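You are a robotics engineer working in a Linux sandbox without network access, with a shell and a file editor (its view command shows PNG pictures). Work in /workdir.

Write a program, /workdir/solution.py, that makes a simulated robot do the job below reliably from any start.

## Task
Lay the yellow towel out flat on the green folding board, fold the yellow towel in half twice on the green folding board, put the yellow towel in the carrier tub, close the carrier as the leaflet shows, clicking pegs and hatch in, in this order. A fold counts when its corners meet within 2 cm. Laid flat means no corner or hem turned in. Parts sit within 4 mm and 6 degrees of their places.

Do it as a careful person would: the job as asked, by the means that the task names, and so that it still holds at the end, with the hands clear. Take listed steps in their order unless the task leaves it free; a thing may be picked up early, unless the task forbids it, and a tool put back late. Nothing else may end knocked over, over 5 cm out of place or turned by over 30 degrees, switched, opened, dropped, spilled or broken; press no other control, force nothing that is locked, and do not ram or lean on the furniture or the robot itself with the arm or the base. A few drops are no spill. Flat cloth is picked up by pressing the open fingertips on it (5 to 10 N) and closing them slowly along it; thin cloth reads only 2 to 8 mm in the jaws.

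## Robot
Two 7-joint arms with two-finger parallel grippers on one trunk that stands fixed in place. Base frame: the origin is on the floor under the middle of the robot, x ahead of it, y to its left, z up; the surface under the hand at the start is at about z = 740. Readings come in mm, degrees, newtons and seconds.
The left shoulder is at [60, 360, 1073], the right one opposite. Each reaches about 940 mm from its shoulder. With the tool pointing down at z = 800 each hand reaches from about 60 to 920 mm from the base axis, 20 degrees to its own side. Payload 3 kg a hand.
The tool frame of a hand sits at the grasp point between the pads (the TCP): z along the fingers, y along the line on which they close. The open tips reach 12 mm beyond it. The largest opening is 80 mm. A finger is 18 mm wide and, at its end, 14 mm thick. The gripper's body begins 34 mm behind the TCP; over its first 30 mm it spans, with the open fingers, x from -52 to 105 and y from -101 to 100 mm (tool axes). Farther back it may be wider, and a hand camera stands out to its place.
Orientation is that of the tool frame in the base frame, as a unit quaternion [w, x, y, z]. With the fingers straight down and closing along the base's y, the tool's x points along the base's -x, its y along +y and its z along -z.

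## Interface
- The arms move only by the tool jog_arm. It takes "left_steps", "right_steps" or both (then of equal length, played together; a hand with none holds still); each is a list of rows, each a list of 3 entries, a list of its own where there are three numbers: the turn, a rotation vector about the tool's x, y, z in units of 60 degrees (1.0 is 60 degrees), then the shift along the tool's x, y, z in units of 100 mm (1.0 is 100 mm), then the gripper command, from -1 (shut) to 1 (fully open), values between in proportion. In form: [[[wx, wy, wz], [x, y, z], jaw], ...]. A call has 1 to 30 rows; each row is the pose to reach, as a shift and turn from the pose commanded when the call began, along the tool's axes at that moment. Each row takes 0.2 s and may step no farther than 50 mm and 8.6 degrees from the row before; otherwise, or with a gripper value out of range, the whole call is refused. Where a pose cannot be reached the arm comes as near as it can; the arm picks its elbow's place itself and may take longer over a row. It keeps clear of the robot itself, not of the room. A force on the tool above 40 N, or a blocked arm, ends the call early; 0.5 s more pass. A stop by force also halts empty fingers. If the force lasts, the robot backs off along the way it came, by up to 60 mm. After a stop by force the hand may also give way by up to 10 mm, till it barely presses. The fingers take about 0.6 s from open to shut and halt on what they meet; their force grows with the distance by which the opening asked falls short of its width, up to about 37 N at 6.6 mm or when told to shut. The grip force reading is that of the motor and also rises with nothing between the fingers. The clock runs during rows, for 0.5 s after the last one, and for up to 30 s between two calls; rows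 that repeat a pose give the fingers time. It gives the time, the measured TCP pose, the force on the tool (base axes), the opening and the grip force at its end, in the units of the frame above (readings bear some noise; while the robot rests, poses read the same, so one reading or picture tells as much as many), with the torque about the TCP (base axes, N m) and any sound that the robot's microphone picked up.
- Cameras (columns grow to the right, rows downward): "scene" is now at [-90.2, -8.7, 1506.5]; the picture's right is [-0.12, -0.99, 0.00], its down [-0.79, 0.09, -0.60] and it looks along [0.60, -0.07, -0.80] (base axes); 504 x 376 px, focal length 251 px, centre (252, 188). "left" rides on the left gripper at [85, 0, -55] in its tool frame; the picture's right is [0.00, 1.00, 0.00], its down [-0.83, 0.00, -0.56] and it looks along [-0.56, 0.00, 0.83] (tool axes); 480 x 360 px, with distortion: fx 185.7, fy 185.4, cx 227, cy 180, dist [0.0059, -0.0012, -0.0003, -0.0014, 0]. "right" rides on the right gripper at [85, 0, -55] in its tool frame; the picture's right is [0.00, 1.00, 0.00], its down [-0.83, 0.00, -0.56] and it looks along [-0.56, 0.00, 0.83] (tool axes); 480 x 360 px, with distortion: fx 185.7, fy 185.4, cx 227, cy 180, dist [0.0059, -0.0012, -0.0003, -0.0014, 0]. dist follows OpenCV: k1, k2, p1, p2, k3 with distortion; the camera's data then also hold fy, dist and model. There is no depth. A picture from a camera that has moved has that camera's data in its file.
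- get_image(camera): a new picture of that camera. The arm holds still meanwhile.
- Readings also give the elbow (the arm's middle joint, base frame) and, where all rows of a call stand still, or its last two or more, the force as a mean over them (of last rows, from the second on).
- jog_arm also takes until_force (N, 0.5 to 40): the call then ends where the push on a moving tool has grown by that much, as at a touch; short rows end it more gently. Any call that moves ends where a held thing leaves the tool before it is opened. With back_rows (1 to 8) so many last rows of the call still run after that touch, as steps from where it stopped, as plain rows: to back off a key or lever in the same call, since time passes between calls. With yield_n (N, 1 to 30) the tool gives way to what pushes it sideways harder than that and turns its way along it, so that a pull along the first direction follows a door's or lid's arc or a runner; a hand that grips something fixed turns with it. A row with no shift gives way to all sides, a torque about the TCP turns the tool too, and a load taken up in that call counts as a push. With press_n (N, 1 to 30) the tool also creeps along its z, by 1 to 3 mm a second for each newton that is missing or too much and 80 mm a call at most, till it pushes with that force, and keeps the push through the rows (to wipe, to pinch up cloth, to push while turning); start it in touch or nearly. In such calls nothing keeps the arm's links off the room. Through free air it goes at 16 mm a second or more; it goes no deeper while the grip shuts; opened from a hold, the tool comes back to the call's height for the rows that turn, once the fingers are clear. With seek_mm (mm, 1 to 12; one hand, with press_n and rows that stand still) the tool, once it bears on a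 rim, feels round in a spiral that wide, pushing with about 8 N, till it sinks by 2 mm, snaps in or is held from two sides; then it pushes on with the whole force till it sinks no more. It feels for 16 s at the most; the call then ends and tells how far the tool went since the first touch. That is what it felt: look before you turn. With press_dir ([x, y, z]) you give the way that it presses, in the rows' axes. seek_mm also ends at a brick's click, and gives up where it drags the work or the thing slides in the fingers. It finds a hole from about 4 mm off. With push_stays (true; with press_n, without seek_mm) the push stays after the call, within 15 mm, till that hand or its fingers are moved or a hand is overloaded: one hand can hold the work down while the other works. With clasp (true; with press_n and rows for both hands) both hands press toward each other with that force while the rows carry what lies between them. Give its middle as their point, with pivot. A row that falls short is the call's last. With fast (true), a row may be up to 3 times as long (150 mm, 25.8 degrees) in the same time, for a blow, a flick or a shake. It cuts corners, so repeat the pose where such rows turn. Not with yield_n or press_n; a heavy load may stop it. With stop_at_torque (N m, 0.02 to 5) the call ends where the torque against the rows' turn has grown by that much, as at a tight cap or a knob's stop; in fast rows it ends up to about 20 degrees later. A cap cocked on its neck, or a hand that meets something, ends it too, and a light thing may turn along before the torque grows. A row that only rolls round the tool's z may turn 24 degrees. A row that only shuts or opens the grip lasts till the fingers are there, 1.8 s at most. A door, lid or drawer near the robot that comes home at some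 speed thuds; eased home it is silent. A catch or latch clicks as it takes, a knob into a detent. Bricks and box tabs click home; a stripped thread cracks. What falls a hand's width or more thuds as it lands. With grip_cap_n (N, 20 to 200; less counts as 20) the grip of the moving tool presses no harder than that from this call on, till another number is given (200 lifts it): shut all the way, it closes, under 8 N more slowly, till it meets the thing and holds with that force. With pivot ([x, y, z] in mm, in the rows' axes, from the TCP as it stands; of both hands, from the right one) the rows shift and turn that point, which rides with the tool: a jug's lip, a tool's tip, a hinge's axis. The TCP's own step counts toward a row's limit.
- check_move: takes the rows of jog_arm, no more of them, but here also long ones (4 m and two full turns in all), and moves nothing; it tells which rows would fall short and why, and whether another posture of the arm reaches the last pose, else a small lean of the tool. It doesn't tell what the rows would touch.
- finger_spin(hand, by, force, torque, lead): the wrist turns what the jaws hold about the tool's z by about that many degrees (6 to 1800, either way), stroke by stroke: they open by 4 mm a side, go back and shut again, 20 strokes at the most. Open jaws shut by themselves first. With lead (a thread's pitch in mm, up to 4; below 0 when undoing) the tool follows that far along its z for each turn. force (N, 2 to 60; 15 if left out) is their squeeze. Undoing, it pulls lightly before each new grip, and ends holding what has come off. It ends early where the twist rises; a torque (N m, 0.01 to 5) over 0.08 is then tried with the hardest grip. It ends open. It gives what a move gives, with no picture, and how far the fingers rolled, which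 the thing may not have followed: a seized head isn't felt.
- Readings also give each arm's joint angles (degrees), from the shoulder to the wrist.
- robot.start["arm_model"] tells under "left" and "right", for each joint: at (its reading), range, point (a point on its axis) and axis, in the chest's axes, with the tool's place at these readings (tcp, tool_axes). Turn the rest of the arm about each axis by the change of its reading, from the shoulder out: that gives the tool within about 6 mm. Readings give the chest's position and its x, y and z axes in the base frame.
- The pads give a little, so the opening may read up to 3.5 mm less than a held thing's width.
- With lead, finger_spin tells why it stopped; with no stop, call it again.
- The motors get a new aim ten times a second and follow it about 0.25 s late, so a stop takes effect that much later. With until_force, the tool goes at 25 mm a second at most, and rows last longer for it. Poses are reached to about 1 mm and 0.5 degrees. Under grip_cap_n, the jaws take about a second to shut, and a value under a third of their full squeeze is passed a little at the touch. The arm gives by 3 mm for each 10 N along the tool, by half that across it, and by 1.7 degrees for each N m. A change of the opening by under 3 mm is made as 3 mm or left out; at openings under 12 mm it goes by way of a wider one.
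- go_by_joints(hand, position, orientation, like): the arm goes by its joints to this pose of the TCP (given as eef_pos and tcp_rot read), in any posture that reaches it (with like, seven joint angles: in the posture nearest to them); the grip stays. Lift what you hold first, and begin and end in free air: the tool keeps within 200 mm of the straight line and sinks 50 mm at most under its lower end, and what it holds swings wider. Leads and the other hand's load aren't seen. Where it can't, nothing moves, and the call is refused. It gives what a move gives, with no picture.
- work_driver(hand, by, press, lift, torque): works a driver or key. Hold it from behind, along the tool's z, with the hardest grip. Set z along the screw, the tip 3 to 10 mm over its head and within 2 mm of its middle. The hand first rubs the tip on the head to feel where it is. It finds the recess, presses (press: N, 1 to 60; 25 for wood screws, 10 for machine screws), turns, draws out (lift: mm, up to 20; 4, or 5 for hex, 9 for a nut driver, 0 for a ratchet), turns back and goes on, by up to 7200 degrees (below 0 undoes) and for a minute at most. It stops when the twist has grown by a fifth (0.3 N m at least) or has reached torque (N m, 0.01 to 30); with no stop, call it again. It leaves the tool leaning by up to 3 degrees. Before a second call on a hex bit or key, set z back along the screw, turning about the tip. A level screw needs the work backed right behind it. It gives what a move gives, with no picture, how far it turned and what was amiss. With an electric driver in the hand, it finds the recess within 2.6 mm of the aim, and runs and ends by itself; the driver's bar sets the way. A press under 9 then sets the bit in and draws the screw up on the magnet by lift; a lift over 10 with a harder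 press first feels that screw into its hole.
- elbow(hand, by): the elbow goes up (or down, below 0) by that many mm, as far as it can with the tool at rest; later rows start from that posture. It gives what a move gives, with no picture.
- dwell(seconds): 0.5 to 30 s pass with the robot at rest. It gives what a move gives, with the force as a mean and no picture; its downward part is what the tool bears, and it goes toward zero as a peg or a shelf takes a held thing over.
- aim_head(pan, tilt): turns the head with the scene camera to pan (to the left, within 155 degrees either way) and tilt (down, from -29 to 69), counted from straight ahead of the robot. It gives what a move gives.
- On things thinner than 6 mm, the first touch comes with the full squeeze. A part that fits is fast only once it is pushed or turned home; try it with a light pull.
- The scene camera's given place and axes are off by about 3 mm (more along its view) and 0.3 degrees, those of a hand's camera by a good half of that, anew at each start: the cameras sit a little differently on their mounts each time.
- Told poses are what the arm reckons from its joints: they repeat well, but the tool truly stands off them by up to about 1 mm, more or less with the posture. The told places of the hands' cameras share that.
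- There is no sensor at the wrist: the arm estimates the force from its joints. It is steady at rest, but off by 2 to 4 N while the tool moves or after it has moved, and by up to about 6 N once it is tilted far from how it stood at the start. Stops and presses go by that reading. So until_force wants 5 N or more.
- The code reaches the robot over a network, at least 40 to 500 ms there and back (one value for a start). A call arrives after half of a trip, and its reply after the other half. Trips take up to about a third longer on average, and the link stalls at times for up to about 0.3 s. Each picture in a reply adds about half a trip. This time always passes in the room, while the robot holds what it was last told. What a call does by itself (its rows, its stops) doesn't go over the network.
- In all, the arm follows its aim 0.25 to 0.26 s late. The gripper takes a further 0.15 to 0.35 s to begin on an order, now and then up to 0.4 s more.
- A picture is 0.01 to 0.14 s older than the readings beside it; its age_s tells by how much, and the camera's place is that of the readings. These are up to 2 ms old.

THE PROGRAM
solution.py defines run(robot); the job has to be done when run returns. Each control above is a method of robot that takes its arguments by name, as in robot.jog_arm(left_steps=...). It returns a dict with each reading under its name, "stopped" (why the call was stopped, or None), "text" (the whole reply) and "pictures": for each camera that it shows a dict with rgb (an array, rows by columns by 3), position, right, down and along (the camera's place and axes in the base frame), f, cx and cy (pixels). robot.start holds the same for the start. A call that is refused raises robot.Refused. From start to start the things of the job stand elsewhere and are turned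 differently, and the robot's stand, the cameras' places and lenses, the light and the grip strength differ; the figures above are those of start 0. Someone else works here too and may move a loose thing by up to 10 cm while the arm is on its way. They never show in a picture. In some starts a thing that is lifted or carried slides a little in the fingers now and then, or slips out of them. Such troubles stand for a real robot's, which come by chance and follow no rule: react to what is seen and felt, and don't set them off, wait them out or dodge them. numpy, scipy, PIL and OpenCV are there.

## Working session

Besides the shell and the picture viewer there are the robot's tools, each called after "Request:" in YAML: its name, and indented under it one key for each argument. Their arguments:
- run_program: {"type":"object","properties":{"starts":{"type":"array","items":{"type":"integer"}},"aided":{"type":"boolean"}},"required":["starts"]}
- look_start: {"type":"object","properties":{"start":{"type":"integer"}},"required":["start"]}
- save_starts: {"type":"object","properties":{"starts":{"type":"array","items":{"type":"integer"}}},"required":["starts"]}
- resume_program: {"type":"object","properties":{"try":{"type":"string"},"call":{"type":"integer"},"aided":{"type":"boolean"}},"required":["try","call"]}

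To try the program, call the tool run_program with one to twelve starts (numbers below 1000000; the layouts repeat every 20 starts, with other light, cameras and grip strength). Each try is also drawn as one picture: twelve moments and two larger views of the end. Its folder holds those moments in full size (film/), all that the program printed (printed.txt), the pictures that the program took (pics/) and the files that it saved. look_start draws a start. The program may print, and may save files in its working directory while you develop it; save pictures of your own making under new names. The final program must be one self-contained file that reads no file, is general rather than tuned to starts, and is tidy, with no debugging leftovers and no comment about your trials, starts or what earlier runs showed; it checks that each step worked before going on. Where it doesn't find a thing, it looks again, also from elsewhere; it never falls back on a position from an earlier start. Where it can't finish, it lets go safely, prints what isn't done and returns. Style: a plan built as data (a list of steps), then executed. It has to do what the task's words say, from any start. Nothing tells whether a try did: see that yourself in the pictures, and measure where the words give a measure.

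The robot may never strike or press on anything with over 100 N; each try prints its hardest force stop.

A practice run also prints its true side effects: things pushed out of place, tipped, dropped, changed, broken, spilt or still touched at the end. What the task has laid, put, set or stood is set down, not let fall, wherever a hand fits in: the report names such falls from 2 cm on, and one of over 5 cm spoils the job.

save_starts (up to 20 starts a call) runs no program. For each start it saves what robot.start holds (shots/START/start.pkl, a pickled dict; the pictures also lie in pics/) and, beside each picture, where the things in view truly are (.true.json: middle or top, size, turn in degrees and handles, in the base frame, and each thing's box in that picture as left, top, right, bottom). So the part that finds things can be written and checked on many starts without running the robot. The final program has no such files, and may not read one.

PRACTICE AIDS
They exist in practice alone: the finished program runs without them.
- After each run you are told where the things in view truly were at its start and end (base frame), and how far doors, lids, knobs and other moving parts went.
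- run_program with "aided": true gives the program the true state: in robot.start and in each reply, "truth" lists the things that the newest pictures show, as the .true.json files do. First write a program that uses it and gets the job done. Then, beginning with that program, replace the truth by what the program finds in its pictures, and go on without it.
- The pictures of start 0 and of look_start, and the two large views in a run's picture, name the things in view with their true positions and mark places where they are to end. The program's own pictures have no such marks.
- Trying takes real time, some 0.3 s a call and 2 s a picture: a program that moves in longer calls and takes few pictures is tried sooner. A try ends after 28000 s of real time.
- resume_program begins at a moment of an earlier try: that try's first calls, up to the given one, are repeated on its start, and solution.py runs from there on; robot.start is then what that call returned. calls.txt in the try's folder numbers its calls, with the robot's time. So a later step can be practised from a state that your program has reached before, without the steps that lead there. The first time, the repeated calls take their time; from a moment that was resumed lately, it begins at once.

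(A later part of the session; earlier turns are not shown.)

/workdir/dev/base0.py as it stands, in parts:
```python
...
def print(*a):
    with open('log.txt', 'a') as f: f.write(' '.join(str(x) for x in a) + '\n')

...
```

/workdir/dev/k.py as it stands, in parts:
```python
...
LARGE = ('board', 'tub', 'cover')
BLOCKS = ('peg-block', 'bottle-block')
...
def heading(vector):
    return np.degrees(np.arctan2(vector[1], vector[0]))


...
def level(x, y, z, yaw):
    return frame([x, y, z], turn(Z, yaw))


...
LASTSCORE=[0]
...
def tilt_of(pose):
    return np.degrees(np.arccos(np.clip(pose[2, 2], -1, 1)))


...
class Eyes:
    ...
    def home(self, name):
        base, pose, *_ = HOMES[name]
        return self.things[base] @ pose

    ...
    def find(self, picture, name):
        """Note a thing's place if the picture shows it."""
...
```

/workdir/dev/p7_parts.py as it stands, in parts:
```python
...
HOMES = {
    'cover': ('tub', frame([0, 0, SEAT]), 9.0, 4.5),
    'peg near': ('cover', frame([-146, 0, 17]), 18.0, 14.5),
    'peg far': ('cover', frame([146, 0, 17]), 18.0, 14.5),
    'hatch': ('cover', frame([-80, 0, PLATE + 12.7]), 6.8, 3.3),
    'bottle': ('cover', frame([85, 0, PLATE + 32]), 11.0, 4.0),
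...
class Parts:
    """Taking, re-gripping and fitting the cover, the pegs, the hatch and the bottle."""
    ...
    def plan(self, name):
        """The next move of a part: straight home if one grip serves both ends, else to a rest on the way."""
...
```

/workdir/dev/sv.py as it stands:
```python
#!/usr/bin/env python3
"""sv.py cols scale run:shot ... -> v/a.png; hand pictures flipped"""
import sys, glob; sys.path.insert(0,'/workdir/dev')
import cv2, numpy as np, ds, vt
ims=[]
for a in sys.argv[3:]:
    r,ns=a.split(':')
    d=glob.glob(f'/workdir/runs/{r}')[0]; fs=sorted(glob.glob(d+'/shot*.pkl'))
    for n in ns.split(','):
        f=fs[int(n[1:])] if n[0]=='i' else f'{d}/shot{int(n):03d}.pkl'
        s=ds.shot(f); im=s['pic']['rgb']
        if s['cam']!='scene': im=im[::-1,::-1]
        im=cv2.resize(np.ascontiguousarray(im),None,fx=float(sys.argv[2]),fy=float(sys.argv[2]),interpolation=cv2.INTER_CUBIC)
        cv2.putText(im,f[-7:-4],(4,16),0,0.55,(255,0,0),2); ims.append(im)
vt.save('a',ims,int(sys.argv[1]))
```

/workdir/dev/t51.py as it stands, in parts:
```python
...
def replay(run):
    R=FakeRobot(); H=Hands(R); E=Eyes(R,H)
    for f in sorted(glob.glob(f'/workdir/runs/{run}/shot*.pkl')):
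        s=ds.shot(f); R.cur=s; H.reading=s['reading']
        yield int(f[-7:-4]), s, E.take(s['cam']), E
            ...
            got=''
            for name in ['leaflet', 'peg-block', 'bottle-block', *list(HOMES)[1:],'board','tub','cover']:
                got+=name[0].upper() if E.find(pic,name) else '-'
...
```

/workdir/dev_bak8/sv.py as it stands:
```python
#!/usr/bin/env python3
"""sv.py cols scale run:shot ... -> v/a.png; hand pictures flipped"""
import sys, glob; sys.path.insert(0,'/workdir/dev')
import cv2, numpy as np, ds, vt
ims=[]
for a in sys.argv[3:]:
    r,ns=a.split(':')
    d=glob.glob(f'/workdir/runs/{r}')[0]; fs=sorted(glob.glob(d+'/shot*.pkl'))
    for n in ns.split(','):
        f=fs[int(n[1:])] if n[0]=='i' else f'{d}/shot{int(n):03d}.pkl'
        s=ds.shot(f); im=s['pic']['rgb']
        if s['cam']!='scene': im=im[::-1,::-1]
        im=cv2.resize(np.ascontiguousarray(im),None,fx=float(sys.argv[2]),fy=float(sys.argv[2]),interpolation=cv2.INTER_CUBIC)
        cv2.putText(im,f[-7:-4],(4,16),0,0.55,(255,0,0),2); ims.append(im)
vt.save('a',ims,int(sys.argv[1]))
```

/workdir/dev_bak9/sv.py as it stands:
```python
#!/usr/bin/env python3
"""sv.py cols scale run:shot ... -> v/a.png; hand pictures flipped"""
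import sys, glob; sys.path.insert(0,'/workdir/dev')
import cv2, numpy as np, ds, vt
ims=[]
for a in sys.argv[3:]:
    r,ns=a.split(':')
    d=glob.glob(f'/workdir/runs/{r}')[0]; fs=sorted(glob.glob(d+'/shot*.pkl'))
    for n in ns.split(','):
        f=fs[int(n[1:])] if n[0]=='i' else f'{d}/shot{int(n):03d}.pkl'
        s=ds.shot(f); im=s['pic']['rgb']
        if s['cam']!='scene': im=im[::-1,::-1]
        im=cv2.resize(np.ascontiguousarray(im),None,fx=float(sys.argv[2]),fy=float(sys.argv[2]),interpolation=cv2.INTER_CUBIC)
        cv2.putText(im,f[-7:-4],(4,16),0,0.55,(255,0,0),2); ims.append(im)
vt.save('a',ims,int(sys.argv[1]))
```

View /workdir/runs/066_start242/film.png

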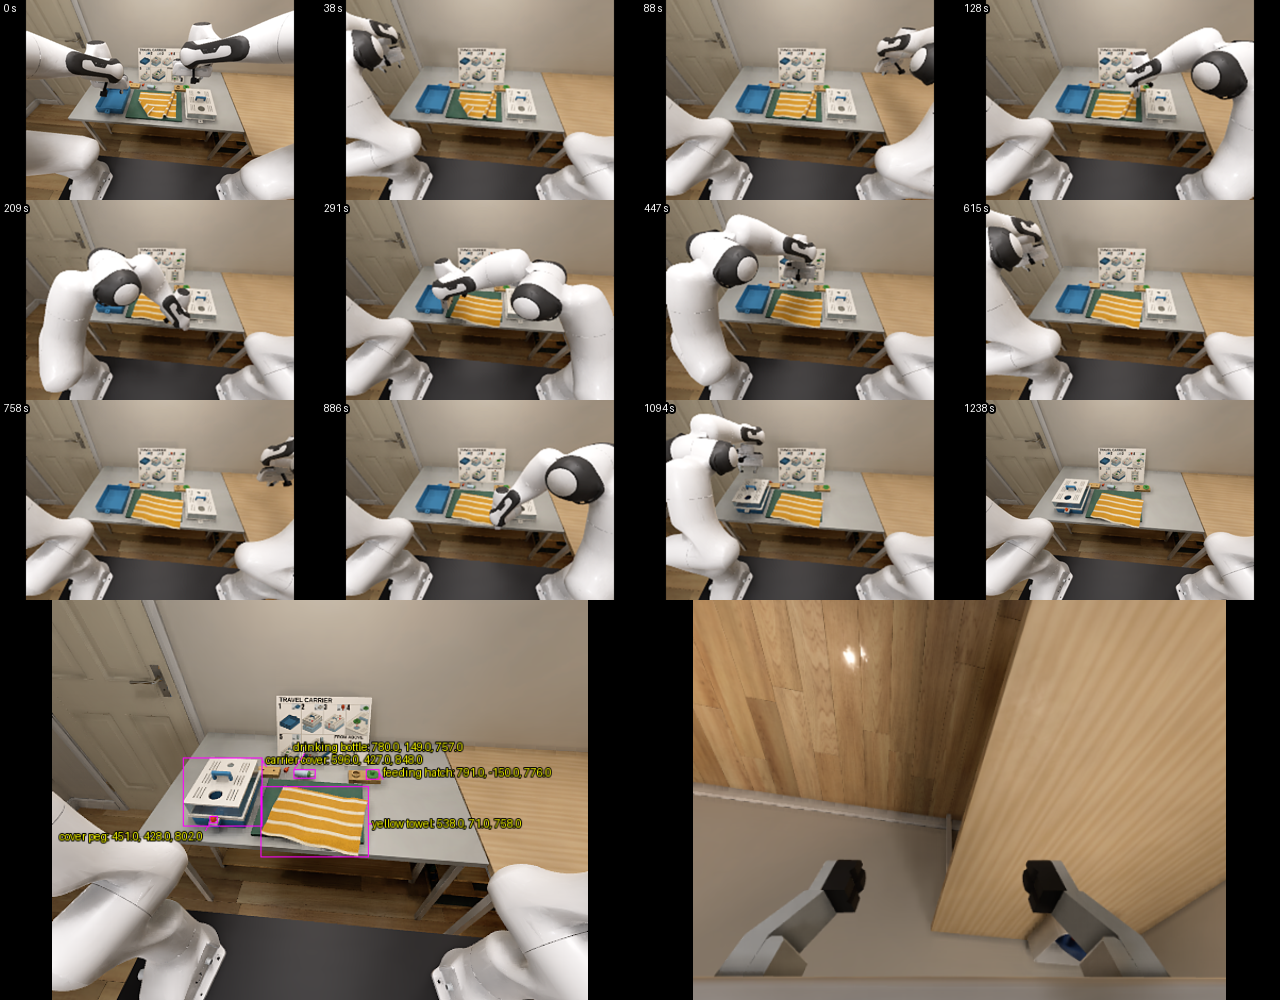

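```bash
cd /workdir/dev; sed -n 260,530p p6_towel.py
```

```text
        hand, rotation = self.postures(HANDS, [start, end], np.cross(Z, out), 0)
        self.hands.through({hand: [frame(start, rotation)]}, step=10, until_force=6)
        self.hands.through({hand: [frame(end, rotation)]}, step=6)
        self.hands.jaws([hand], *[0] * 8, press_n=6)
        self.hands.through({hand: [shifted(self.hands.pose(hand), 45 * Z)]}, step=15, opening=12)

    def smooth(self, shape, short):
        """Draw out the rucks across a side that falls short of its length, toward the end that they are nearer."""
        side = short.argmax()
        end = max((side - 1) % 4, (side + 1) % 4, key=lambda end: (shape.ridge - shape.centre) @ shape.normals[end])
        if short[side - 2] > 18:
            return self.pull(shape, end, min(shape.misplacement(end), key=np.linalg.norm))
        end = max((side - 1) % 4, (side + 1) % 4, key=lambda end: self.lag(shape, side, end))
        corner = end if end == (side + 1) % 4 else side
        log('CORNER', corner, end, short[side])
        self.drag({HANDS: (shape.corners[corner] - 36 * shape.diagonals[corner],
                           short[side] * shape.normals[end], None)}, 8, 1)

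    def lag(self, shape, side, end):
        """How far the corner between a side and an end lags behind the rest of that end."""
        corner = end if end == (side + 1) % 4 else side
        return np.percentile(shape.rim @ shape.normals[end], 96) - shape.corners[corner] @ shape.normals[end]

    def lay_flat(self):
        pinched = set()
        for _ in range(12):
            shape = self.look(1)
            if shape.folds():
                return
            if len(shape.points) < 0.55 * LONG * WIDE:
                raise Trouble('the towel lies in a heap')
            flap, short = shape.flap(), np.array([LONG, WIDE, LONG, WIDE]) - shape.lengths()
            local = carry(np.linalg.inv(self.things['board']), shape.corners)[:, :2]
            room = np.array(SHAPES['board'][0][1][:2])
            inward = np.clip(-room - local.min(0), 0, None) - np.clip(local.max(0) - room, 0, None)
            if flap:
                self.turn_out(*flap)
                pinched.add(shape.blunt.argmax())
            elif pinched:
                self.iron(shape, pinched.pop())
            elif short.max() > 9:
                self.smooth(shape, short)
            elif np.abs(inward).max() > 10:
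                shift = self.things['board'][:3, :2] @ inward
                self.pull(shape, (shape.normals @ shift).argmax(), shift)
            else:
                return
        raise Trouble('the towel does not come to lie flat')

    def end_poses(self, edge, inward, rotation, layers, wide, most):
        """The closing of a grasp over an edge: the inner finger pins the stack, the outer one shoves from the board."""
        thick, side = layers * LAYER + 0.2, np.sign(rotation[:, 1] @ inward)
        inner = at_height(edge + (wide - 9) * inward, BOARD_TOP + thick)
        rows = []
        for opening in [*np.arange(wide, 0, -3.5), 0, 0, 0]:
            gap = max(opening, 16 + 2 * layers)
            rolled = turn(np.cross(inward, Z), min(most, np.degrees(np.arcsin(thick / (gap + 14))))) @ rotation
            rows.append((frame(inner - rolled @ [0, side * gap / 2, TIP], rolled), opening))
        return rows

    def take_edge(self, hands, edge, inward, layers, wide, most, sequels):
        """Grasp all layers at an edge; sequels gives, for a way of facing, the courses that the hand may take next."""
        choices = []
        for lean, side in lattice((0, -8, 8), (-90, 90)):
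            rotation = tool(heading(inward) + side, lean)
            rows = self.end_poses(edge, inward, rotation, layers, wide, most)
            grasp = [shifted(rows[at][0], lift * Z) for at, lift in ((0, 50), (0, 4), (-1, 4))]
            choices += [([*grasp, *sequel], abs(lean) / 5, rows, rotation) for sequel in sequels(rotation)]
        courses, prices, _, _ = zip(*choices)
        hand, number, angles = self.hands.choose(hands, courses, 40, np.array(prices))
        course, _, rows, rotation = choices[number]
        self.hands.travel(hand, course[0], angles, wide)
        self.press({hand: rows[0][0]}, 7)
        sunk = (self.hands.pose(hand) - rows[0][0])[2, 3] * Z
        self.gather({hand: [(shifted(pose, sunk), opening) for pose, opening in rows[1:]]}, 7)
        self.check_hold([hand], 1.5 * layers)
        return hand, rotation, course[3:]

    def fold_once(self):
        """Lift the towel by its long middle line with both hands, and lay the two hanging halves down together."""
        shape = self.shape
        if shape.folds():
            return
        board, ahead, left = self.things['board'], shape.ahead, shape.left
        points = {LEFT: shape.along(3, 0.5) - 28 * left, RIGHT: shape.along(1, 0.5) + 28 * left}
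        points = {hand: at_height(point, BOARD_TOP + LAYER + TIP) for hand, point in points.items()}
        move = at_height(carry(board, [np.clip(550 - board[0, 3], 40, 100), 24, 0]) - shape.centre, 0)
        turns = {hand: self.postures([hand], [point, point + move + 6 * Z], ahead, 44, alone=False)[1]
                 for hand, point in points.items()}
        self.pinch({hand: frame(point, turns[hand]) for hand, point in points.items()}, 7)
        self.check_hold(HANDS, 3)
        ways = {}
        for hand, point in points.items():
            start = self.hands.pose(hand)[:3, 3]
            top = at_height(point + move - 138 * ahead + 1.5 * SIDE[hand] * left, BOARD_TOP + TIP + 142)
            touched = top + 35 * ahead - 29 * Z
            ways[hand] = ([*np.linspace(start, start + 142 * Z, 8)[1:], *np.linspace(start + 142 * Z, top, 7)[1:],
                           *np.linspace(top, touched, 5)[1:], *lay(touched, 110 * ahead, 103, 14)], turns[hand])
        self.sweep(ways)
        self.let_go(HANDS, (12, 24, 36, 36, 36))
        self.place = shape.centre + move - WIDE / 4 * ahead

    def even_up(self):
        """Slide the corners of the upper layer onto those of the lower one.

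        The upper layer will be the inner one of the next fold and come out too long; half of that is shared out now.
        """
        for attempt in range(7):
            shape = self.look(2)
            if not shape.folds():
                raise Trouble('the towel has not been folded')
            if shape.folds() == 2:
                return
            ends = self.ends = [shape.end(end, WHITE_HEM, BOARD_TOP + z) for end, z in enumerate((18, 9.5))]
            log('LAYERS', *[x for end in ends for x in (end.corner[:2], end.ahead, end.inside)])
            aheads = [-end.ahead if abs(end.ahead) > 9 + attempt else 0 if attempt or end.ahead > 0 else overhang
                      for end, overhang in zip(ends, OVERHANGS)]
            across = 0 if abs(ends[1].ahead) > 14 else UPPER_LEFT - ends[1].inside
            if abs(across) < 3 + attempt and not any(aheads):
                return
            self.drag({(hand,): (end.corner + 30 * shape.ahead - 26 * SIDE[hand] * shape.left,
                                 1.08 * (across * shape.left + ahead * shape.ahead), shape.ahead)
                       for hand, end, ahead in zip(HANDS, ends, aheads)}, 16, 2)
        raise Trouble('the corners of the first fold do not meet')

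    def right_edge(self):
        """Where the once-folded towel is taken for the second fold."""
        corner = self.ends[1].corner - self.ends[1].inside * self.shape.left
        return corner + GRASP * unit(at_height(self.shape.corners[2] - corner, 0))

    def in_the_way(self):
        """The things that the hand would meet when it takes the right end."""
        if self.shape.folds() == 2:
            return []
        rows = self.end_poses(self.right_edge(), self.shape.left, tool(heading(self.shape.ahead)), 2, 60, 13)
        balls = posed(hand_balls(40), [pose for pose, _ in rows])
        return [name for name, pose in self.things.items() if name != 'board'
                and clearance(balls, [box(pose, *corners) for corners in SHAPES[kind_of(name)]]).min() < 8]

    def fold_twice(self):
        """Take both layers at the right end, and lay that end on the left one."""
        if self.shape.folds() == 2:
            return
        hands, (left, right), edge = self.hands, self.ends, self.right_edge()
        inward = unit(at_height(left.corner - right.corner, 0))
        ahead = np.cross(inward, Z)
        self.aim = left.corner - left.ahead / 2 * ahead - 2 * inward
        goal = at_height(self.aim + (GRASP - 5) * ahead - 55 * inward, BOARD_TOP + 36)
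        log('AIM', left.corner[:2], left.ahead, self.aim[:2])
        hand, rotation, _ = self.take_edge([RIGHT], edge, inward, 2, 60, 13, lambda rotation: [[frame(goal, rotation)]])
        start = hands.pose(hand)[:3, 3] + 18 * Z + 14 * inward
        hands.move(hand, frame(start, rotation), step=5)
        self.check_hold([hand], 5)
        self.sweep({hand: (arc(start, goal, 108, 24), rotation)})
        self.let_go([hand], (20, 35, 45, 45, 45))
        self.place = self.aim + WIDE / 4 * ahead - LONG / 4 * inward

    def match_corners(self):
        """See that both corners of the upper half lie on those under them, and slide them there if they do not."""
        for attempt in range(6):
            shape = self.look(4)
            if shape.folds() != 2:
                raise Trouble('the towel has not been folded twice')
            upper, lower = shape.crease_ends()
            top = shape.end(0, YELLOW_HEM, BOARD_TOP + 22)
            short, miss = at_height(lower - upper, 0), at_height(self.aim - top.corner, 0)
            moved_whole = np.linalg.norm(miss) > 35 and np.linalg.norm(short) < 15
            log('TOP', *top, 'miss', miss, 'crease', upper, short)
            spare = np.clip(-miss @ shape.left, 0, 6)
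            miss += spare * shape.left
            if np.linalg.norm(short) > 18 + 1.5 * attempt and spare < 3 and attempt < 3:
                shift = short - np.clip(short @ shape.ahead, -3, 6) * shape.ahead - 9 * shape.left
                self.drag({HANDS: (upper - 23 * shape.ahead - 34 * shape.left, shift, shape.left)}, 8, 5)
            elif np.linalg.norm(miss) > 7 + attempt and not moved_whole:
                start = top.corner + 40 * shape.ahead - 36 * shape.left
                self.drag({HANDS: (start, miss + 2 * unit(miss), shape.ahead)}, 16, 4)
            else:
                return
        raise Trouble('the corners of the second fold do not meet')

    def stow(self):
        """Take all layers near their open corner, and draw the hanging towel out on the floor of the tub."""
        hands, tub = self.hands, self.eyes.look('tub')
        shape = self.look(4)
        inward, edge = shape.ahead, shape.along(0, 0.28)
        edge = edge + ((shape.rim - edge)[np.abs((shape.rim - edge) @ shape.left) < 12] @ inward).min() * inward
        edge = shape.raised(edge, BOARD_TOP + 12)
        held = at_height(edge + (self.bite - 18) * inward, TABLE + 37)
        hang = ((shape.corners - held) @ inward).max() + 8
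        lifted = held + 0.5 * hang * inward + (hang + 90) * Z

        def sequels(rotation):
            for spin in (-90, 90):
                quarter = turn(Z, heading(tub[:, 0]) + spin - heading(inward))
                middle = tub[:3, 3] + quarter @ shape.left * (shape.left @ (held - shape.centre) - 10)
                end = at_height(middle - 21 * quarter @ inward, held[2])
                top = at_height(middle + 69 * quarter @ inward, TABLE + TIP + 22 + hang)
                yield [frame(lifted, rotation), frame(top + 60 * Z, quarter @ rotation), frame(end + 50 * Z, quarter @ rotation)]

        hand, rotation, course = self.take_edge(HANDS, edge, inward, 4, self.bite, 20, sequels)
        if hands.opening(hand) < ALL_LAYERS and self.bite < WIDE_BITE:
            self.bite = WIDE_BITE
            raise Trouble('a layer is missing from the jaws')
        lifted, top, end = (shifted(pose, -lift * Z) for pose, lift in zip(course, (0, 60, 50)))
        log('STOW', hang, top[:3, 3], end[:3, 3], hand, hands.opening(hand)); self.snap(hand, 'shut')
        start = hands.pose(hand)[:3, 3]
        hands.move(hand, *(frame(start + (lifted[:3, 3] - start) * [along, along, up], rotation)
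                           for along, up in ((0.05, 0.13), (0.43, 0.4), (0.8, 0.65), (1, 1))), step=12, within=15)
        self.check_hold([hand], 5)
        hands.move(hand, shifted(top, 60 * Z), step=20, hold=3, within=15)
        change = self.eyes.shift_of('tub')
        log('SHIFT', change[:2, 3])
        top, end = change @ top, change @ end
        hands.move(hand, shifted(top, 60 * Z), top, step=12, within=15)
        first, last = top[:3, 3], end[:3, 3]
        touched = first + 0.25 * at_height(last - first, 0) - 0.2 * hang * Z
        points = [*np.linspace(first, touched, 6)[1:], *lay(touched, at_height(last - touched, 0), (touched - last)[2], 14)]
        self.sweep({hand: (points, end[:3, :3])})
        self.snap(hand, 'laid')
        self.spread(hand, unit(at_height(last - first, 0)))
        self.snap(hand, 'free')
        self.place = self.things['tub'][:3, 3]

    def spread(self, hand, out):
        """Open the jaws with the inner finger holding the stack down, so that the gathered edges fall outward."""
        hands = self.hands
        hands.jaws([hand], *[0] * 6, press_n=5)
        pose, shut = hands.pose(hand), hands.opening(hand)
        openings = [*np.linspace(shut + 4, 55, 10), 55, 55, 55]
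        hands.follow({hand: [(shifted(pose, out * (opening - shut) / 2), opening) for opening in openings]}, press_n=5)
        self.let_go([hand], [55])

    def snap(self, hand, tag):
        self.eyes.robot.get_image(camera=hand); log('SNAP', tag); self.eyes.robot.towel()

    def tuck_in(self):
        """See that nothing of the towel lies on the rim of the tub, and push in what does."""
        *half, rim = SHAPES['tub'][0][1]
        inside = np.array([half[0] - 8, half[1] - 8, rim])
        for _ in range(4):
            shape = self.look(4, 'tub')
            tub = self.things['tub']
            local = carry(np.linalg.inv(tub), shape.raised(shape.points[shape.yellow], TABLE + rim))
            over = (local - np.clip(local, -inside, inside)) * [1, 1, 0]
            depths = np.linalg.norm(over, axis=1)
            log('INTUB', np.abs(local[:, :2]).max(0))
            if (depths > 0).sum() < 60:
                return
            if (depths > 0).mean() > 0.5:
                break
            out, middle = tub[:3, :3] @ unit(over.mean(0)), carry(tub, local[depths > 0].mean(0)) + (TIP + 5) * Z
            start, end = middle + (depths.max() + 16) * out, middle - (depths.max() / 2 + 36) * out
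            hand, rotation = self.postures(HANDS, [start, end], np.cross(Z, out), 16)
            self.hands.through({hand: [frame(start, rotation), frame(end, rotation)]}, step=8, until_force=8)
            self.hands.through({hand: [shifted(self.hands.pose(hand), 45 * Z)]}, step=15)
        raise Trouble('the towel does not lie in the tub')

    def release(self):
        """Lower what cloth a hand still holds, and open it."""
        hands = self.hands
        shut = [hand for hand in hands.free() if hands.grip[hand] < 10]
        holding = [hand for hand in shut if hands.opening(hand) > 1.2]
        if holding:
            hands.through({hand: [shifted(hands.pose(hand), min(BOARD_TOP + 36 - hands.pose(hand)[2, 3], 0) * Z)]
                           for hand in holding}, step=6, until_force=8)
        if shut:
            self.let_go(shut, (15, 30, 40, 40))
```

```bash
cd /workdir/runs; for r in 066_start242; do sed -n '/== lay the towel/,/NOT DONE/p' $r/log.txt | grep -E "TRUE1|PULL|CORNER|FLAP|SHIFT|TROUBLE" | tail -n +22 | cut -c1-110; done; echo; for r in 063_* 065_* 066_*; do echo "$r $(sed -n '/== lay the towel/,/== fold the towel in half [0-9]/p' $r/log.txt | grep -E "PULL|CORNER|FLAP|SHIFT|TROUBLE" | sed -e 's/FLAP.*/F/' -e 's/,0\.\]/]/' | head -8| tr '\n' ' ' | cut -c1-170)"; done
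```

```text
CORNER 0 3 17.1
   TRUE1 [[435,263],[391,-88],[638,-119],[685,233]] z 762.0 764.0 98.0
CORNER 1 0 15.9
   TRUE1 [[435,263],[385,-85],[635,-119],[685,232]] z 762.0 764.0 98.0
   TRUE1 [[435,263],[385,-85],[635,-119],[685,232]] z 762.0 764.0 98.0
CORNER 1 0 14.6
   TRUE1 [[435,263],[384,-84],[634,-119],[685,232]] z 762.0 764.0 97.0
   TRUE1 [[435,263],[384,-84],[634,-119],[685,232]] z 762.0 764.0 97.0
CORNER 1 1 13.7
   TRUE1 [[435,261],[384,-87],[631,-119],[685,230]] z 762.0 765.0 98.0
   TRUE1 [[435,261],[384,-87],[631,-119],[685,230]] z 762.0 765.0 98.0
CORNER 2 2 16.9
   TRUE1 [[436,261],[390,-91],[644,-120],[686,230]] z 762.0 764.0 99.0
   TRUE1 [[436,261],[390,-91],[644,-120],[686,230]] z 762.0 764.0 99.0
CORNER 2 1 11.2
   TRUE1 [[436,261],[390,-91],[643,-125],[686,228]] z 762.0 763.0 99.0
   TRUE1 [[436,261],[390,-91],[643,-125],[686,228]] z 762.0 763.0 99.0
PULL 2 [41.5,11.,0.]
   TRUE1 [[436,261],[392,-91],[643,-125],[686,229]] z 762.0 763.0 100.0
   TRUE1 [[436,261],[392,-91],[643,-125],[686,229]] z 762.0 763.0 100.0
CORNER 1 0 9.9
   TRUE1 [[436,261],[388,-88],[637,-126],[686,229]] z 762.0 763.0 100.0
   TRUE1 [[436,261],[388,-88],[637,-126],[686,229]] z 762.0 763.0 100.0
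CORNER 1 0 12.9
   TRUE1 [[436,261],[385,-86],[633,-126],[687,227]] z 762.0 764.0 99.0
   TRUE1 [[436,261],[385,-86],[633,-126],[687,227]] z 762.0 764.0 99.0
CORNER 1 0 14.1
   TRUE1 [[436,261],[384,-85],[632,-126],[688,227]] z 762.0 764.0 99.0
   TRUE1 [[436,261],[384,-85],[632,-126],[688,227]] z 762.0 764.0 99.0
CORNER 1 1 14.6
TROUBLE Trouble('the towel does not come to lie flat') 
   TRUE1 [[436,259],[383,-90],[630,-126],[688,223]] z 762.0 767.0 99.0
   TRUE1 [[436,259],[383,-90],[630,-126],[688,223]] z 762.0 767.0 99.0
CORNER 2 2 17.1
   TRUE1 [[436,259],[390,-93],[642,-128],[688,223]] z 762.0 763.0 100.0
   TRUE1 [[436,259],[390,-93],[642,-128],[688,223]] z 762.0 763.0 100.0
CORNER 3 3 9.7
   TRUE1 [[436,259],[390,-93],[643,-125],[687,229]] z 762.0 763.0 100.0
   TRUE1 [[436,259],[390,-93],[643,-125],[687,229]] z 762.0 763.0 100.0
CORNER 1 0 14.5
   TRUE1 [[436,259],[384,-89],[633,-126],[688,227]] z 762.0 763.0 99.0
   TRUE1 [[436,259],[384,-89],[633,-126],[688,227]] z 762.0 763.0 99.0
CORNER 2 2 14.4
   TRUE1 [[437,259],[392,-93],[645,-127],[688,227]] z 762.0 763.0 99.0
   TRUE1 [[437,259],[392,-93],[645,-127],[688,227]] z 762.0 763.0 99.0
PULL 2 [40.5,11.7,0.]
   TRUE1 [[436,257],[402,-89],[652,-123],[689,230]] z 762.0 763.0 99.0
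   TRUE1 [[436,257],[402,-89],[652,-123],[689,230]] z 762.0 763.0 99.0
CORNER 1 1 15.2
   TRUE1 [[436,255],[404,-98],[652,-124],[689,230]] z 762.0 763.0 99.0
   TRUE1 [[436,255],[404,-98],[652,-124],[689,230]] z 762.0 763.0 99.0
CORNER 1 0 11.4
   TRUE1 [[436,255],[402,-96],[652,-123],[689,230]] z 762.0 763.0 100.0
CORNER 1 0 9.7
   TRUE1 [[436,255],[396,-93],[647,-125],[689,230]] z 762.0 765.0 99.0
CORNER 0 3 10.6
   TRUE1 [[439,263],[396,-89],[646,-124],[689,230]] z 762.0 765.0 99.0
CORNER 1 0 9.9
   TRUE1 [[439,263],[394,-87],[646,-124],[689,230]] z 762.0 765.0 99.0
   TRUE1 [[439,263],[394,-87],[646,-124],[689,230]] z 762.0 765.0 99.0
CORNER 1 0 9.1
   TRUE1 [[439,264],[389,-83],[638,-126],[690,228]] z 762.0 763.0 99.0
   TRUE1 [[439,264],[389,-83],[638,-126],[690,228]] z 762.0 763.0 99.0
CORNER 1 1 12.8
TROUBLE Trouble('the towel does not come to lie flat') 

063_start133 F PULL 1 [-23.2,-44.6] CORNER 1 1 27.3 
063_start157 F PULL 1 [-27.2,-41.] CORNER 1 1 24.9 
063_start160 F PULL 1 [-22.3,-48.] CORNER 1 1 28.3 
063_start161 F PULL 1 [-22.6,-45.] CORNER 1 1 24.6 
063_start162 F PULL 1 [-13.6,-48.7] CORNER 1 1 24.7 CORNER 1 0 10.2 
063_start165 F PULL 1 [-22.5,-43.1] CORNER 1 1 25.5 
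063_start166 F PULL 1 [-27.,-41.8] CORNER 1 1 26.9 CORNER 1 0 10.3 
063_start168 F PULL 1 [-21.8,-43.6] CORNER 1 1 24.6 
063_start171 F PULL 1 [-20.2,-45.1] CORNER 1 1 32.0 CORNER 1 0 10.2 
063_start174 F PULL 1 [-14.8,-47.9,-0.] CORNER 1 1 21.9 
063_start176 F PULL 1 [-13.6,-49.2] CORNER 1 1 31.4 CORNER 1 0 10.3 
063_start179 F PULL 1 [-21.4,-44.8] CORNER 1 1 30.3 CORNER 1 0 11.5 
065_start226 F PULL 1 [-23.9,-43.3] CORNER 1 1 27.4 CORNER 1 0 9.5 
065_start227 F PULL 1 [-24.,-42.] CORNER 1 1 30.2 CORNER 1 0 10.5 
065_start232 F PULL 1 [-35.2,-39.2] CORNER 1 1 30.6 CORNER 2 2 11.0 
065_start233 F PULL 1 [-14.4,-48.8] CORNER 1 1 26.2 CORNER 1 0 9.1 
065_start234 F PULL 1 [-24.7,-41.6,-0.] CORNER 1 1 27.1 
065_start235 F PULL 1 [-21.2,-42.7] CORNER 1 1 22.9 
065_start236 F PULL 1 [-20.4,-47.9] CORNER 1 1 25.6 
065_start237 F PULL 1 [-26.3,-40.5,-0.] CORNER 1 1 22.7 
065_start238 F PULL 1 [-23.,-42.8] CORNER 1 1 27.7 
065_start239 F PULL 1 [-31.2,-37.8] CORNER 1 1 33.3 CORNER 2 2 12.0 
065_start240 F PULL 1 [-24.7,-44.6] CORNER 1 1 27.5 CORNER 3 3 11.9 
065_start241 F PULL 1 [-24.9,-43.5] CORNER 1 1 25.1 
066_start233 F PULL 1 [-20.2,-46.4] CORNER 1 1 21.2 
066_start234 F PULL 1 [-22.9,-42.8] CORNER 1 1 27.5 
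066_start242 F PULL 1 [-40.6,-31.5] F TROUBLE Trouble('there is no room to work at [462. -50. 819.]')  CORNER 1 0 16.0 F F TROUBLE Trouble('there is no room to work at [437. -60. 819.
066_start243 F PULL 1 [-21.8,-45.5] CORNER 1 1 27.8 CORNER 2 2 9.7 CORNER 3 3 9.2 
066_start244 F PULL 1 [-21.6,-43.7] CORNER 1 1 23.1 
066_start245 F PULL 1 [-16.6,-47.2] CORNER 1 1 26.0 
066_start246 F PULL 1 [-27.5,-40.4] CORNER 1 1 29.3 CORNER 2 2 11.1 
066_start247 F PULL 1 [-22.7,-43.1] CORNER 1 1 28.9 
066_start248 F PULL 1 [-23.,-43.] CORNER 1 1 24.1 
066_start249 F PULL 1 [-23.5,-43.7] CORNER 1 1 27.2 
066_start250 F PULL 1 [-31.,-38.2] CORNER 1 1 27.2 CORNER 2 2 10.5 
066_start251 F PULL 1 [-20.1,-44.3] CORNER 1 1 26.5 
```

```bash
cd /workdir/runs; grep -n -A12 "^PULL 2" 066_start242/log.txt | cut -c1-200; grep -n "PLAN peg far" -B3 066_start242/log.txt | cut -c1-200| head -20
```

```text
299:PULL 2 [41.5,11.,0.]
300-#231 t488 go_ l [649.3,56.9,901.8] F [-1,0,0] op 79.9 g 0 J [33,31,-7,100,5,49,17]  
301-#232 t490 jog l [650.5,54.9,817.4] F [0,-1,0] op 79.9 g 0 J [32,40,-6,100,6,40,16]  
302-#233 t491 jog l [650.4,56.4,775.6] F [0,0,1] op 79.9 g 0 J [32,45,-5,99,6,37,16]  
303-#234 t493 jog l [650.3,56.7,771.5] F [-2,1,5] op 79.9 g 0 J [32,45,-5,99,6,37,16]  {'press_n': 6}
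304-#235 t496 jog l [692.,65.8,768.2] F [1,1,0] op 79.9 g 0 J [29,50,-5,89,6,41,14]  {'press_n': 6}
305-    | stopped in row 10 (left hand): the force on the tool passed its limit at 40 N (the readings are from after the stop); the commanded pose is now the measured one
306-#236 t497 jog l [691.4,65.5,812.7] F [-1,-1,-1] op 79.9 g 0 J [29,45,-5,91,5,44,14]  
307-#237 t499 jog l [692.2,64.9,914.7] F [0,-1,0] op 79.9 g 0 J [30,36,-6,91,4,54,15]  
308-#238 t501 go_ l [587.3,70.2,971.8] F [-1,0,-3] op 79.9 g 0 J [32,24,-7,98,11,75,21]  
309-#239 picture left
310-SHAPE [[433,262],[396,-83],[641,-118],[686,228]] len [347,247,348,256] blunt [1.2,1.4,1.3,1.2] hid 2.3 area 89.8
311-   TRUE1 [[436,261],[392,-91],[643,-125],[686,229]] z 762.0 763.0 100.0
--
496:PULL 2 [40.5,11.7,0.]
497-#378 t787 go_ l [651.3,54.7,901.5] F [0,0,-2] op 79.9 g 0 J [34,32,-7,100,5,49,17]  
498-#379 t788 jog l [651.4,55.5,817.2] F [-2,-1,0] op 79.9 g 0 J [32,40,-6,100,6,40,16]  
499-#380 t790 jog l [651.5,54.8,774.9] F [-1,1,-2] op 79.9 g 0 J [32,45,-5,98,6,38,16]  
500-#381 t792 jog l [651.4,54.8,771.7] F [-4,1,6] op 79.9 g 0 J [32,45,-5,98,6,37,16]  {'press_n': 6}
501-#382 t794 jog l [688.7,64.2,768.3] F [0,0,0] op 79.9 g 0 J [29,50,-5,89,6,41,14]  {'press_n': 6}
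502-    | stopped in row 10 (left hand): the force on the tool passed its limit at 40 N (the readings are from after the stop); the commanded pose is now the measured one
503-#383 t796 jog l [688.3,64.5,813.5] F [-2,0,-1] op 79.9 g 0 J [30,45,-5,91,5,45,14]  
504-#384 t797 jog l [688.5,64.4,914.9] F [-1,0,-1] op 79.9 g 0 J [30,35,-6,91,4,54,15]  
505-#385 t799 go_ l [588.3,70.1,971.4] F [-2,-1,-2] op 79.9 g 0 J [32,25,-6,97,11,75,21]  
506-#386 picture left
507-SHAPE [[433,258],[404,-82],[651,-116],[689,229]] len [341,249,347,257] blunt [1.3,1.2,1.3,1.2] hid 3.2 area 89.4
508-   TRUE1 [[436,257],[402,-89],[652,-123],[689,230]] z 762.0 763.0 99.0
742-#569 t1190 go_ l [793.,241.9,912.1] F [-2,-2,0] op 79.9 g 0 J [13,45,-6,75,5,60,7]  
743-#570 t1191 jog l [793.,241.8,844.3] F [-2,-2,-2] op 79.9 g 0 J [13,50,-6,76,5,53,6]  
744-#571 picture left
745:PLAN peg far direct inf best inf left home
--
752-#576 t1202 go_ l [788.3,238.8,912.7] F [0,-1,1] op 79.9 g 0 J [14,44,-6,77,5,59,7]  
753-#577 t1203 jog l [788.2,238.2,843.7] F [-2,-2,1] op 79.9 g 0 J [13,50,-5,77,5,53,7]  
754-#578 picture left
755:PLAN peg far direct inf best inf left home
--
762-#583 t1214 go_ l [788.,238.5,911.7] F [-1,-1,0] op 79.9 g 0 J [14,44,-6,77,4,59,7]  
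763-#584 t1215 jog l [788.8,237.6,844.5] F [-1,-1,2] op 79.9 g 0 J [13,50,-5,77,5,53,7]  
764-#585 picture left
765:PLAN peg far direct inf best inf left home
--
772-#590 t1225 go_ l [787.8,237.5,911.1] F [-3,-2,2] op 79.9 g 0 J [14,44,-6,77,4,59,7]  
773-#591 t1227 jog l [789.,238.9,845.1] F [-1,-2,1] op 79.9 g 0 J [13,50,-5,78,5,53,7]  
774-#592 picture left
775:PLAN peg far direct inf best inf left home
```

```bash
cd /workdir/dev; cat > t99.py <<'E'
from t51 import *
for run in sys.argv[1:]:
  for i,(n,s,pic,E) in enumerate(replay(run)):
    if i<3:
        for name in ['leaflet', *LARGE, *BLOCKS, *list(HOMES)[1:]]:
            if i==0 or name not in ('board','tub') or name not in E.things:
                ok=E.find(pic,name)
                if name in ('leaflet','peg-block','peg near','peg far','bottle'): print(n,name,ok,round(k.LASTSCORE[0],2),None if name not in E.things else (E.things[name][:3,3].round(),round(heading(E.things[name][:,1])),round(tilt_of(E.things[name]))))
    else: break
E
python3 t99.py 066_start242 063_start162; grep -E "PLAN peg|CORR peg" ../runs/063_start162/log.txt ../runs/066_start242/log.txt | cut -c1-200; python3 sv.py 3 1 066_start242:4,6,571
```

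```text
4 leaflet True 0.96 (array([876.,  86., 740.]), 93, 62)
4 peg-block True 0.83 (array([789., 322., 740.]), 2, 0)
4 peg near True 0.5 (array([840., 374., 750.]), 22, 90)
4 peg far False 0.43 None
4 bottle True 0.69 (array([787., 175., 757.]), -8, 90)
6 leaflet True 0.86 (array([870.,  76., 740.]), 93, 62)
6 peg-block True 0.93 (array([785., 312., 740.]), -3, 0)
6 peg near True 0.67 (array([836., 362., 750.]), -8, 90)
6 peg far True 0.59 (array([806., 237., 750.]), 70, 90)
6 bottle True 0.82 (array([781., 165., 757.]), -7, 90)
9 leaflet True 0.59 (array([879.,  77., 740.]), 95, 62)
9 peg-block True 0.82 (array([789., 317., 740.]), -1, 0)
9 peg near True 0.74 (array([841., 364., 750.]), 163, 90)
9 peg far True 0.73 (array([809., 242., 750.]), 60, 90)
9 bottle True 0.77 (array([785., 168., 757.]), -14, 90)
4 leaflet True 0.96 (array([873.,  78., 740.]), 93, 62)
4 peg-block True 0.87 (array([787., 316., 740.]), -1, 0)
4 peg near True 0.51 (array([812., 240., 750.]), -84, 90)
4 peg far True 0.5 (array([835., 366., 750.]), 20, 90)
4 bottle True 0.65 (array([780., 170., 757.]), -29, 90)
6 leaflet True 0.89 (array([874.,  76., 740.]), 93, 62)
6 peg-block True 0.93 (array([787., 312., 740.]), -2, 0)
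6 peg near True 0.67 (array([809., 237., 750.]), 69, 90)
6 peg far True 0.69 (array([838., 363., 750.]), -6, 90)
6 bottle True 0.84 (array([784., 165., 757.]), -7, 90)
9 leaflet True 0.82 (array([868.,  73., 740.]), 93, 62)
9 peg-block True 0.88 (array([785., 310., 740.]), -1, 0)
9 peg near True 0.68 (array([804., 235., 750.]), 56, 90)
9 peg far True 0.68 (array([836., 358., 750.]), -16, 90)
9 bottle True 0.76 (array([779., 162., 757.]), -15, 90)
../runs/063_start162/log.txt:PLAN peg near direct inf best 7.7 left [560.1,512.5,876.] take z [0,0,-10] 2.3 put z [0,0,-10] 0.0 w 23 32
../runs/063_start162/log.txt:CORR peg near [0.,0.3,0.] 0.5 91.0
../runs/063_start162/log.txt:PLAN peg near direct 2.4 best 2.4 left home take z [0,-9,-3] 0.8 put z [3,0,-9] 1.6 w 20.0 40.0
../runs/063_start162/log.txt:CORR peg near [-0.4,-0.,0.] 0.0 89.8
../runs/063_start162/log.txt:PLAN peg far direct inf best 3.4 left [634.6,513.7,876.] take z [0,0,-10] 0.5 put z [-2,0,-10] 0.1 w 35 53
../runs/063_start162/log.txt:CORR peg far [1.2,0.5,0.] 2.2 87.7
../runs/063_start162/log.txt:PLAN peg far direct 1.1 best 1.1 left home take z [0,-9,-3] 0.9 put z [-3,0,-9] 0.2 w 20.0 40.0
../runs/063_start162/log.txt:CORR peg far [-0.1,-0.,0.] 0.0 89.3
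../runs/066_start242/log.txt:PLAN peg near direct inf best 5.3 left [633.4,505.9,876.] take z [2,0,-10] 0.3 put z [0,0,-10] 0.1 w 35 53
../runs/066_start242/log.txt:CORR peg near [1.,-0.3,0.] 0.6 85.6
../runs/066_start242/log.txt:PLAN peg near direct 2.5 best 2.5 left home take z [0,-9,-3] 0.8 put z [3,0,-9] 1.7 w 20.0 40.0
../runs/066_start242/log.txt:CORR peg near [0.4,0.,0.] 0.0 88.5
../runs/066_start242/log.txt:PLAN peg far direct inf best inf left home
../runs/066_start242/log.txt:PLAN peg far direct inf best inf left home
../runs/066_start242/log.txt:PLAN peg far direct inf best inf left home
../runs/066_start242/log.txt:PLAN peg far direct inf best inf left home
```

View /workdir/v/a.png

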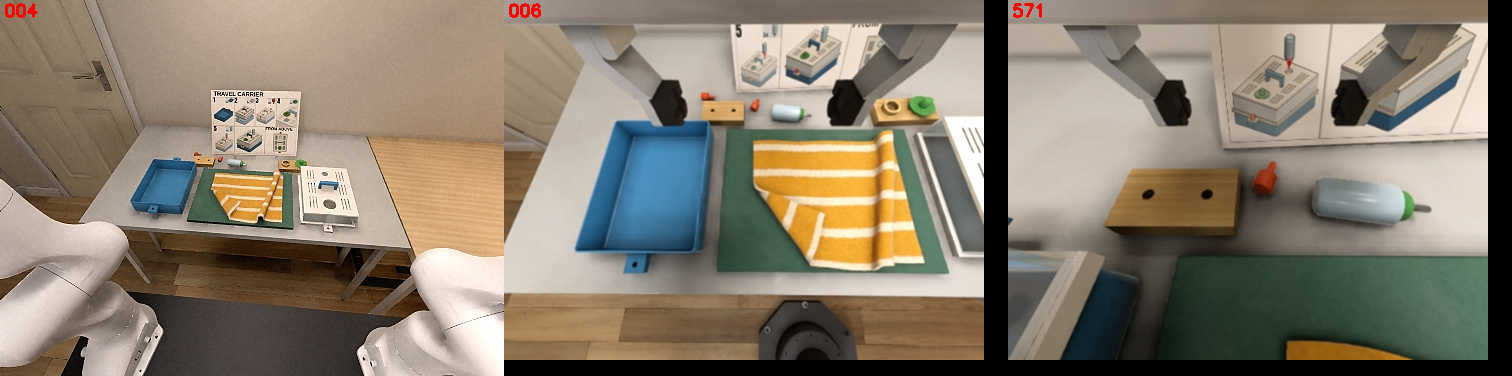

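```bash
cd /workdir/dev; cat > t100.py <<'E'
from t51 import *
import time
for i,(n,s,pic,E) in enumerate(replay('066_start242')):
    if i<3:
        for name in ['leaflet', *LARGE, *BLOCKS, *list(HOMES)[1:]]:
            if i==0 or name not in ('board','tub') or name not in E.things: E.find(pic,name)
    if n in (571,578):
        H=E.hands; P=Parts(H,E)
        if n==571:
            E.things['cover']=level(596,427,793,0); E.things['tub']=level(596,427,740,0); E.things['peg near']=E.home('peg near')
        def tryplan():
            try: P.plan('peg far')
            except Trouble as e: pass
        print(E.find(pic,'peg far'),E.things['peg far'][:3,3],heading(-E.things['peg far'][:,2])); tryplan()
        for name in ('peg-block','bottle','leaflet'):
            b=E.things[name]; t=time.time()
            print(name,E.find(pic,name),k.LASTSCORE[0],b[:3,3].round(1),E.things[name][:3,3].round(1),heading(E.things[name][:,1]),time.time()-t); tryplan()
E
python3 t100.py
```

```text
True [804.68189396 238.32441291 750.        ] -21.329665444682963
PLAN peg far direct inf best inf left home
peg-block True 0.8695652173913043 [789.1 316.8 740. ] [783.9 313.  740. ] -0.30572607176380306 0.009953737258911133
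PLAN peg far direct inf best inf left home
bottle True 0.8259322413804692 [785.4 168.1 757. ] [781.3 163.4 757. ] -7.036505214803603 0.13540077209472656
PLAN peg far direct inf best 5.3 left [558.5 506.  876. ] take z [  0   0 -10] 1.3 put z [  0   0 -10] 0.0 w 23 32
leaflet True 0.9393939393939394 [878.9  77.  740. ] [869.7  77.1 740. ] 92.99470386470227 0.010060787200927734
PLAN peg far direct inf best 5.3 left [558.5 506.  876. ] take z [  0   0 -10] 1.3 put z [  0   0 -10] 0.0 w 23 32
True [804.53627599 238.23559657 750.        ] -21.867803210570848
PLAN peg far direct inf best 6.2 left [558.5 506.  876. ] take z [  0   0 -10] 2.7 put z [  0   0 -10] 0.0 w 23 41
peg-block True 0.8913043478260869 [783.9 313.  740. ] [783.7 312.5 740. ] -0.2547870869386929 0.010685920715332031
PLAN peg far direct inf best 6.2 left [558.5 506.  876. ] take z [  0   0 -10] 2.7 put z [  0   0 -10] 0.0 w 23 41
bottle True 0.8330838851654822 [781.3 163.4 757. ] [781.  163.9 757. ] -6.947497763018242 0.1314711570739746
PLAN peg far direct inf best 6.3 left [558.5 506.  876. ] take z [  0   0 -10] 2.8 put z [  0   0 -10] 0.0 w 23 41
leaflet True 0.9333333333333333 [869.7  77.1 740. ] [869.6  76.9 740. ] 93.00174681525694 0.00970602035522461
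PLAN peg far direct inf best 6.3 left [558.5 506.  876. ] take z [  0   0 -10] 2.8 put z [  0   0 -10] 0.0 w 23 41
```

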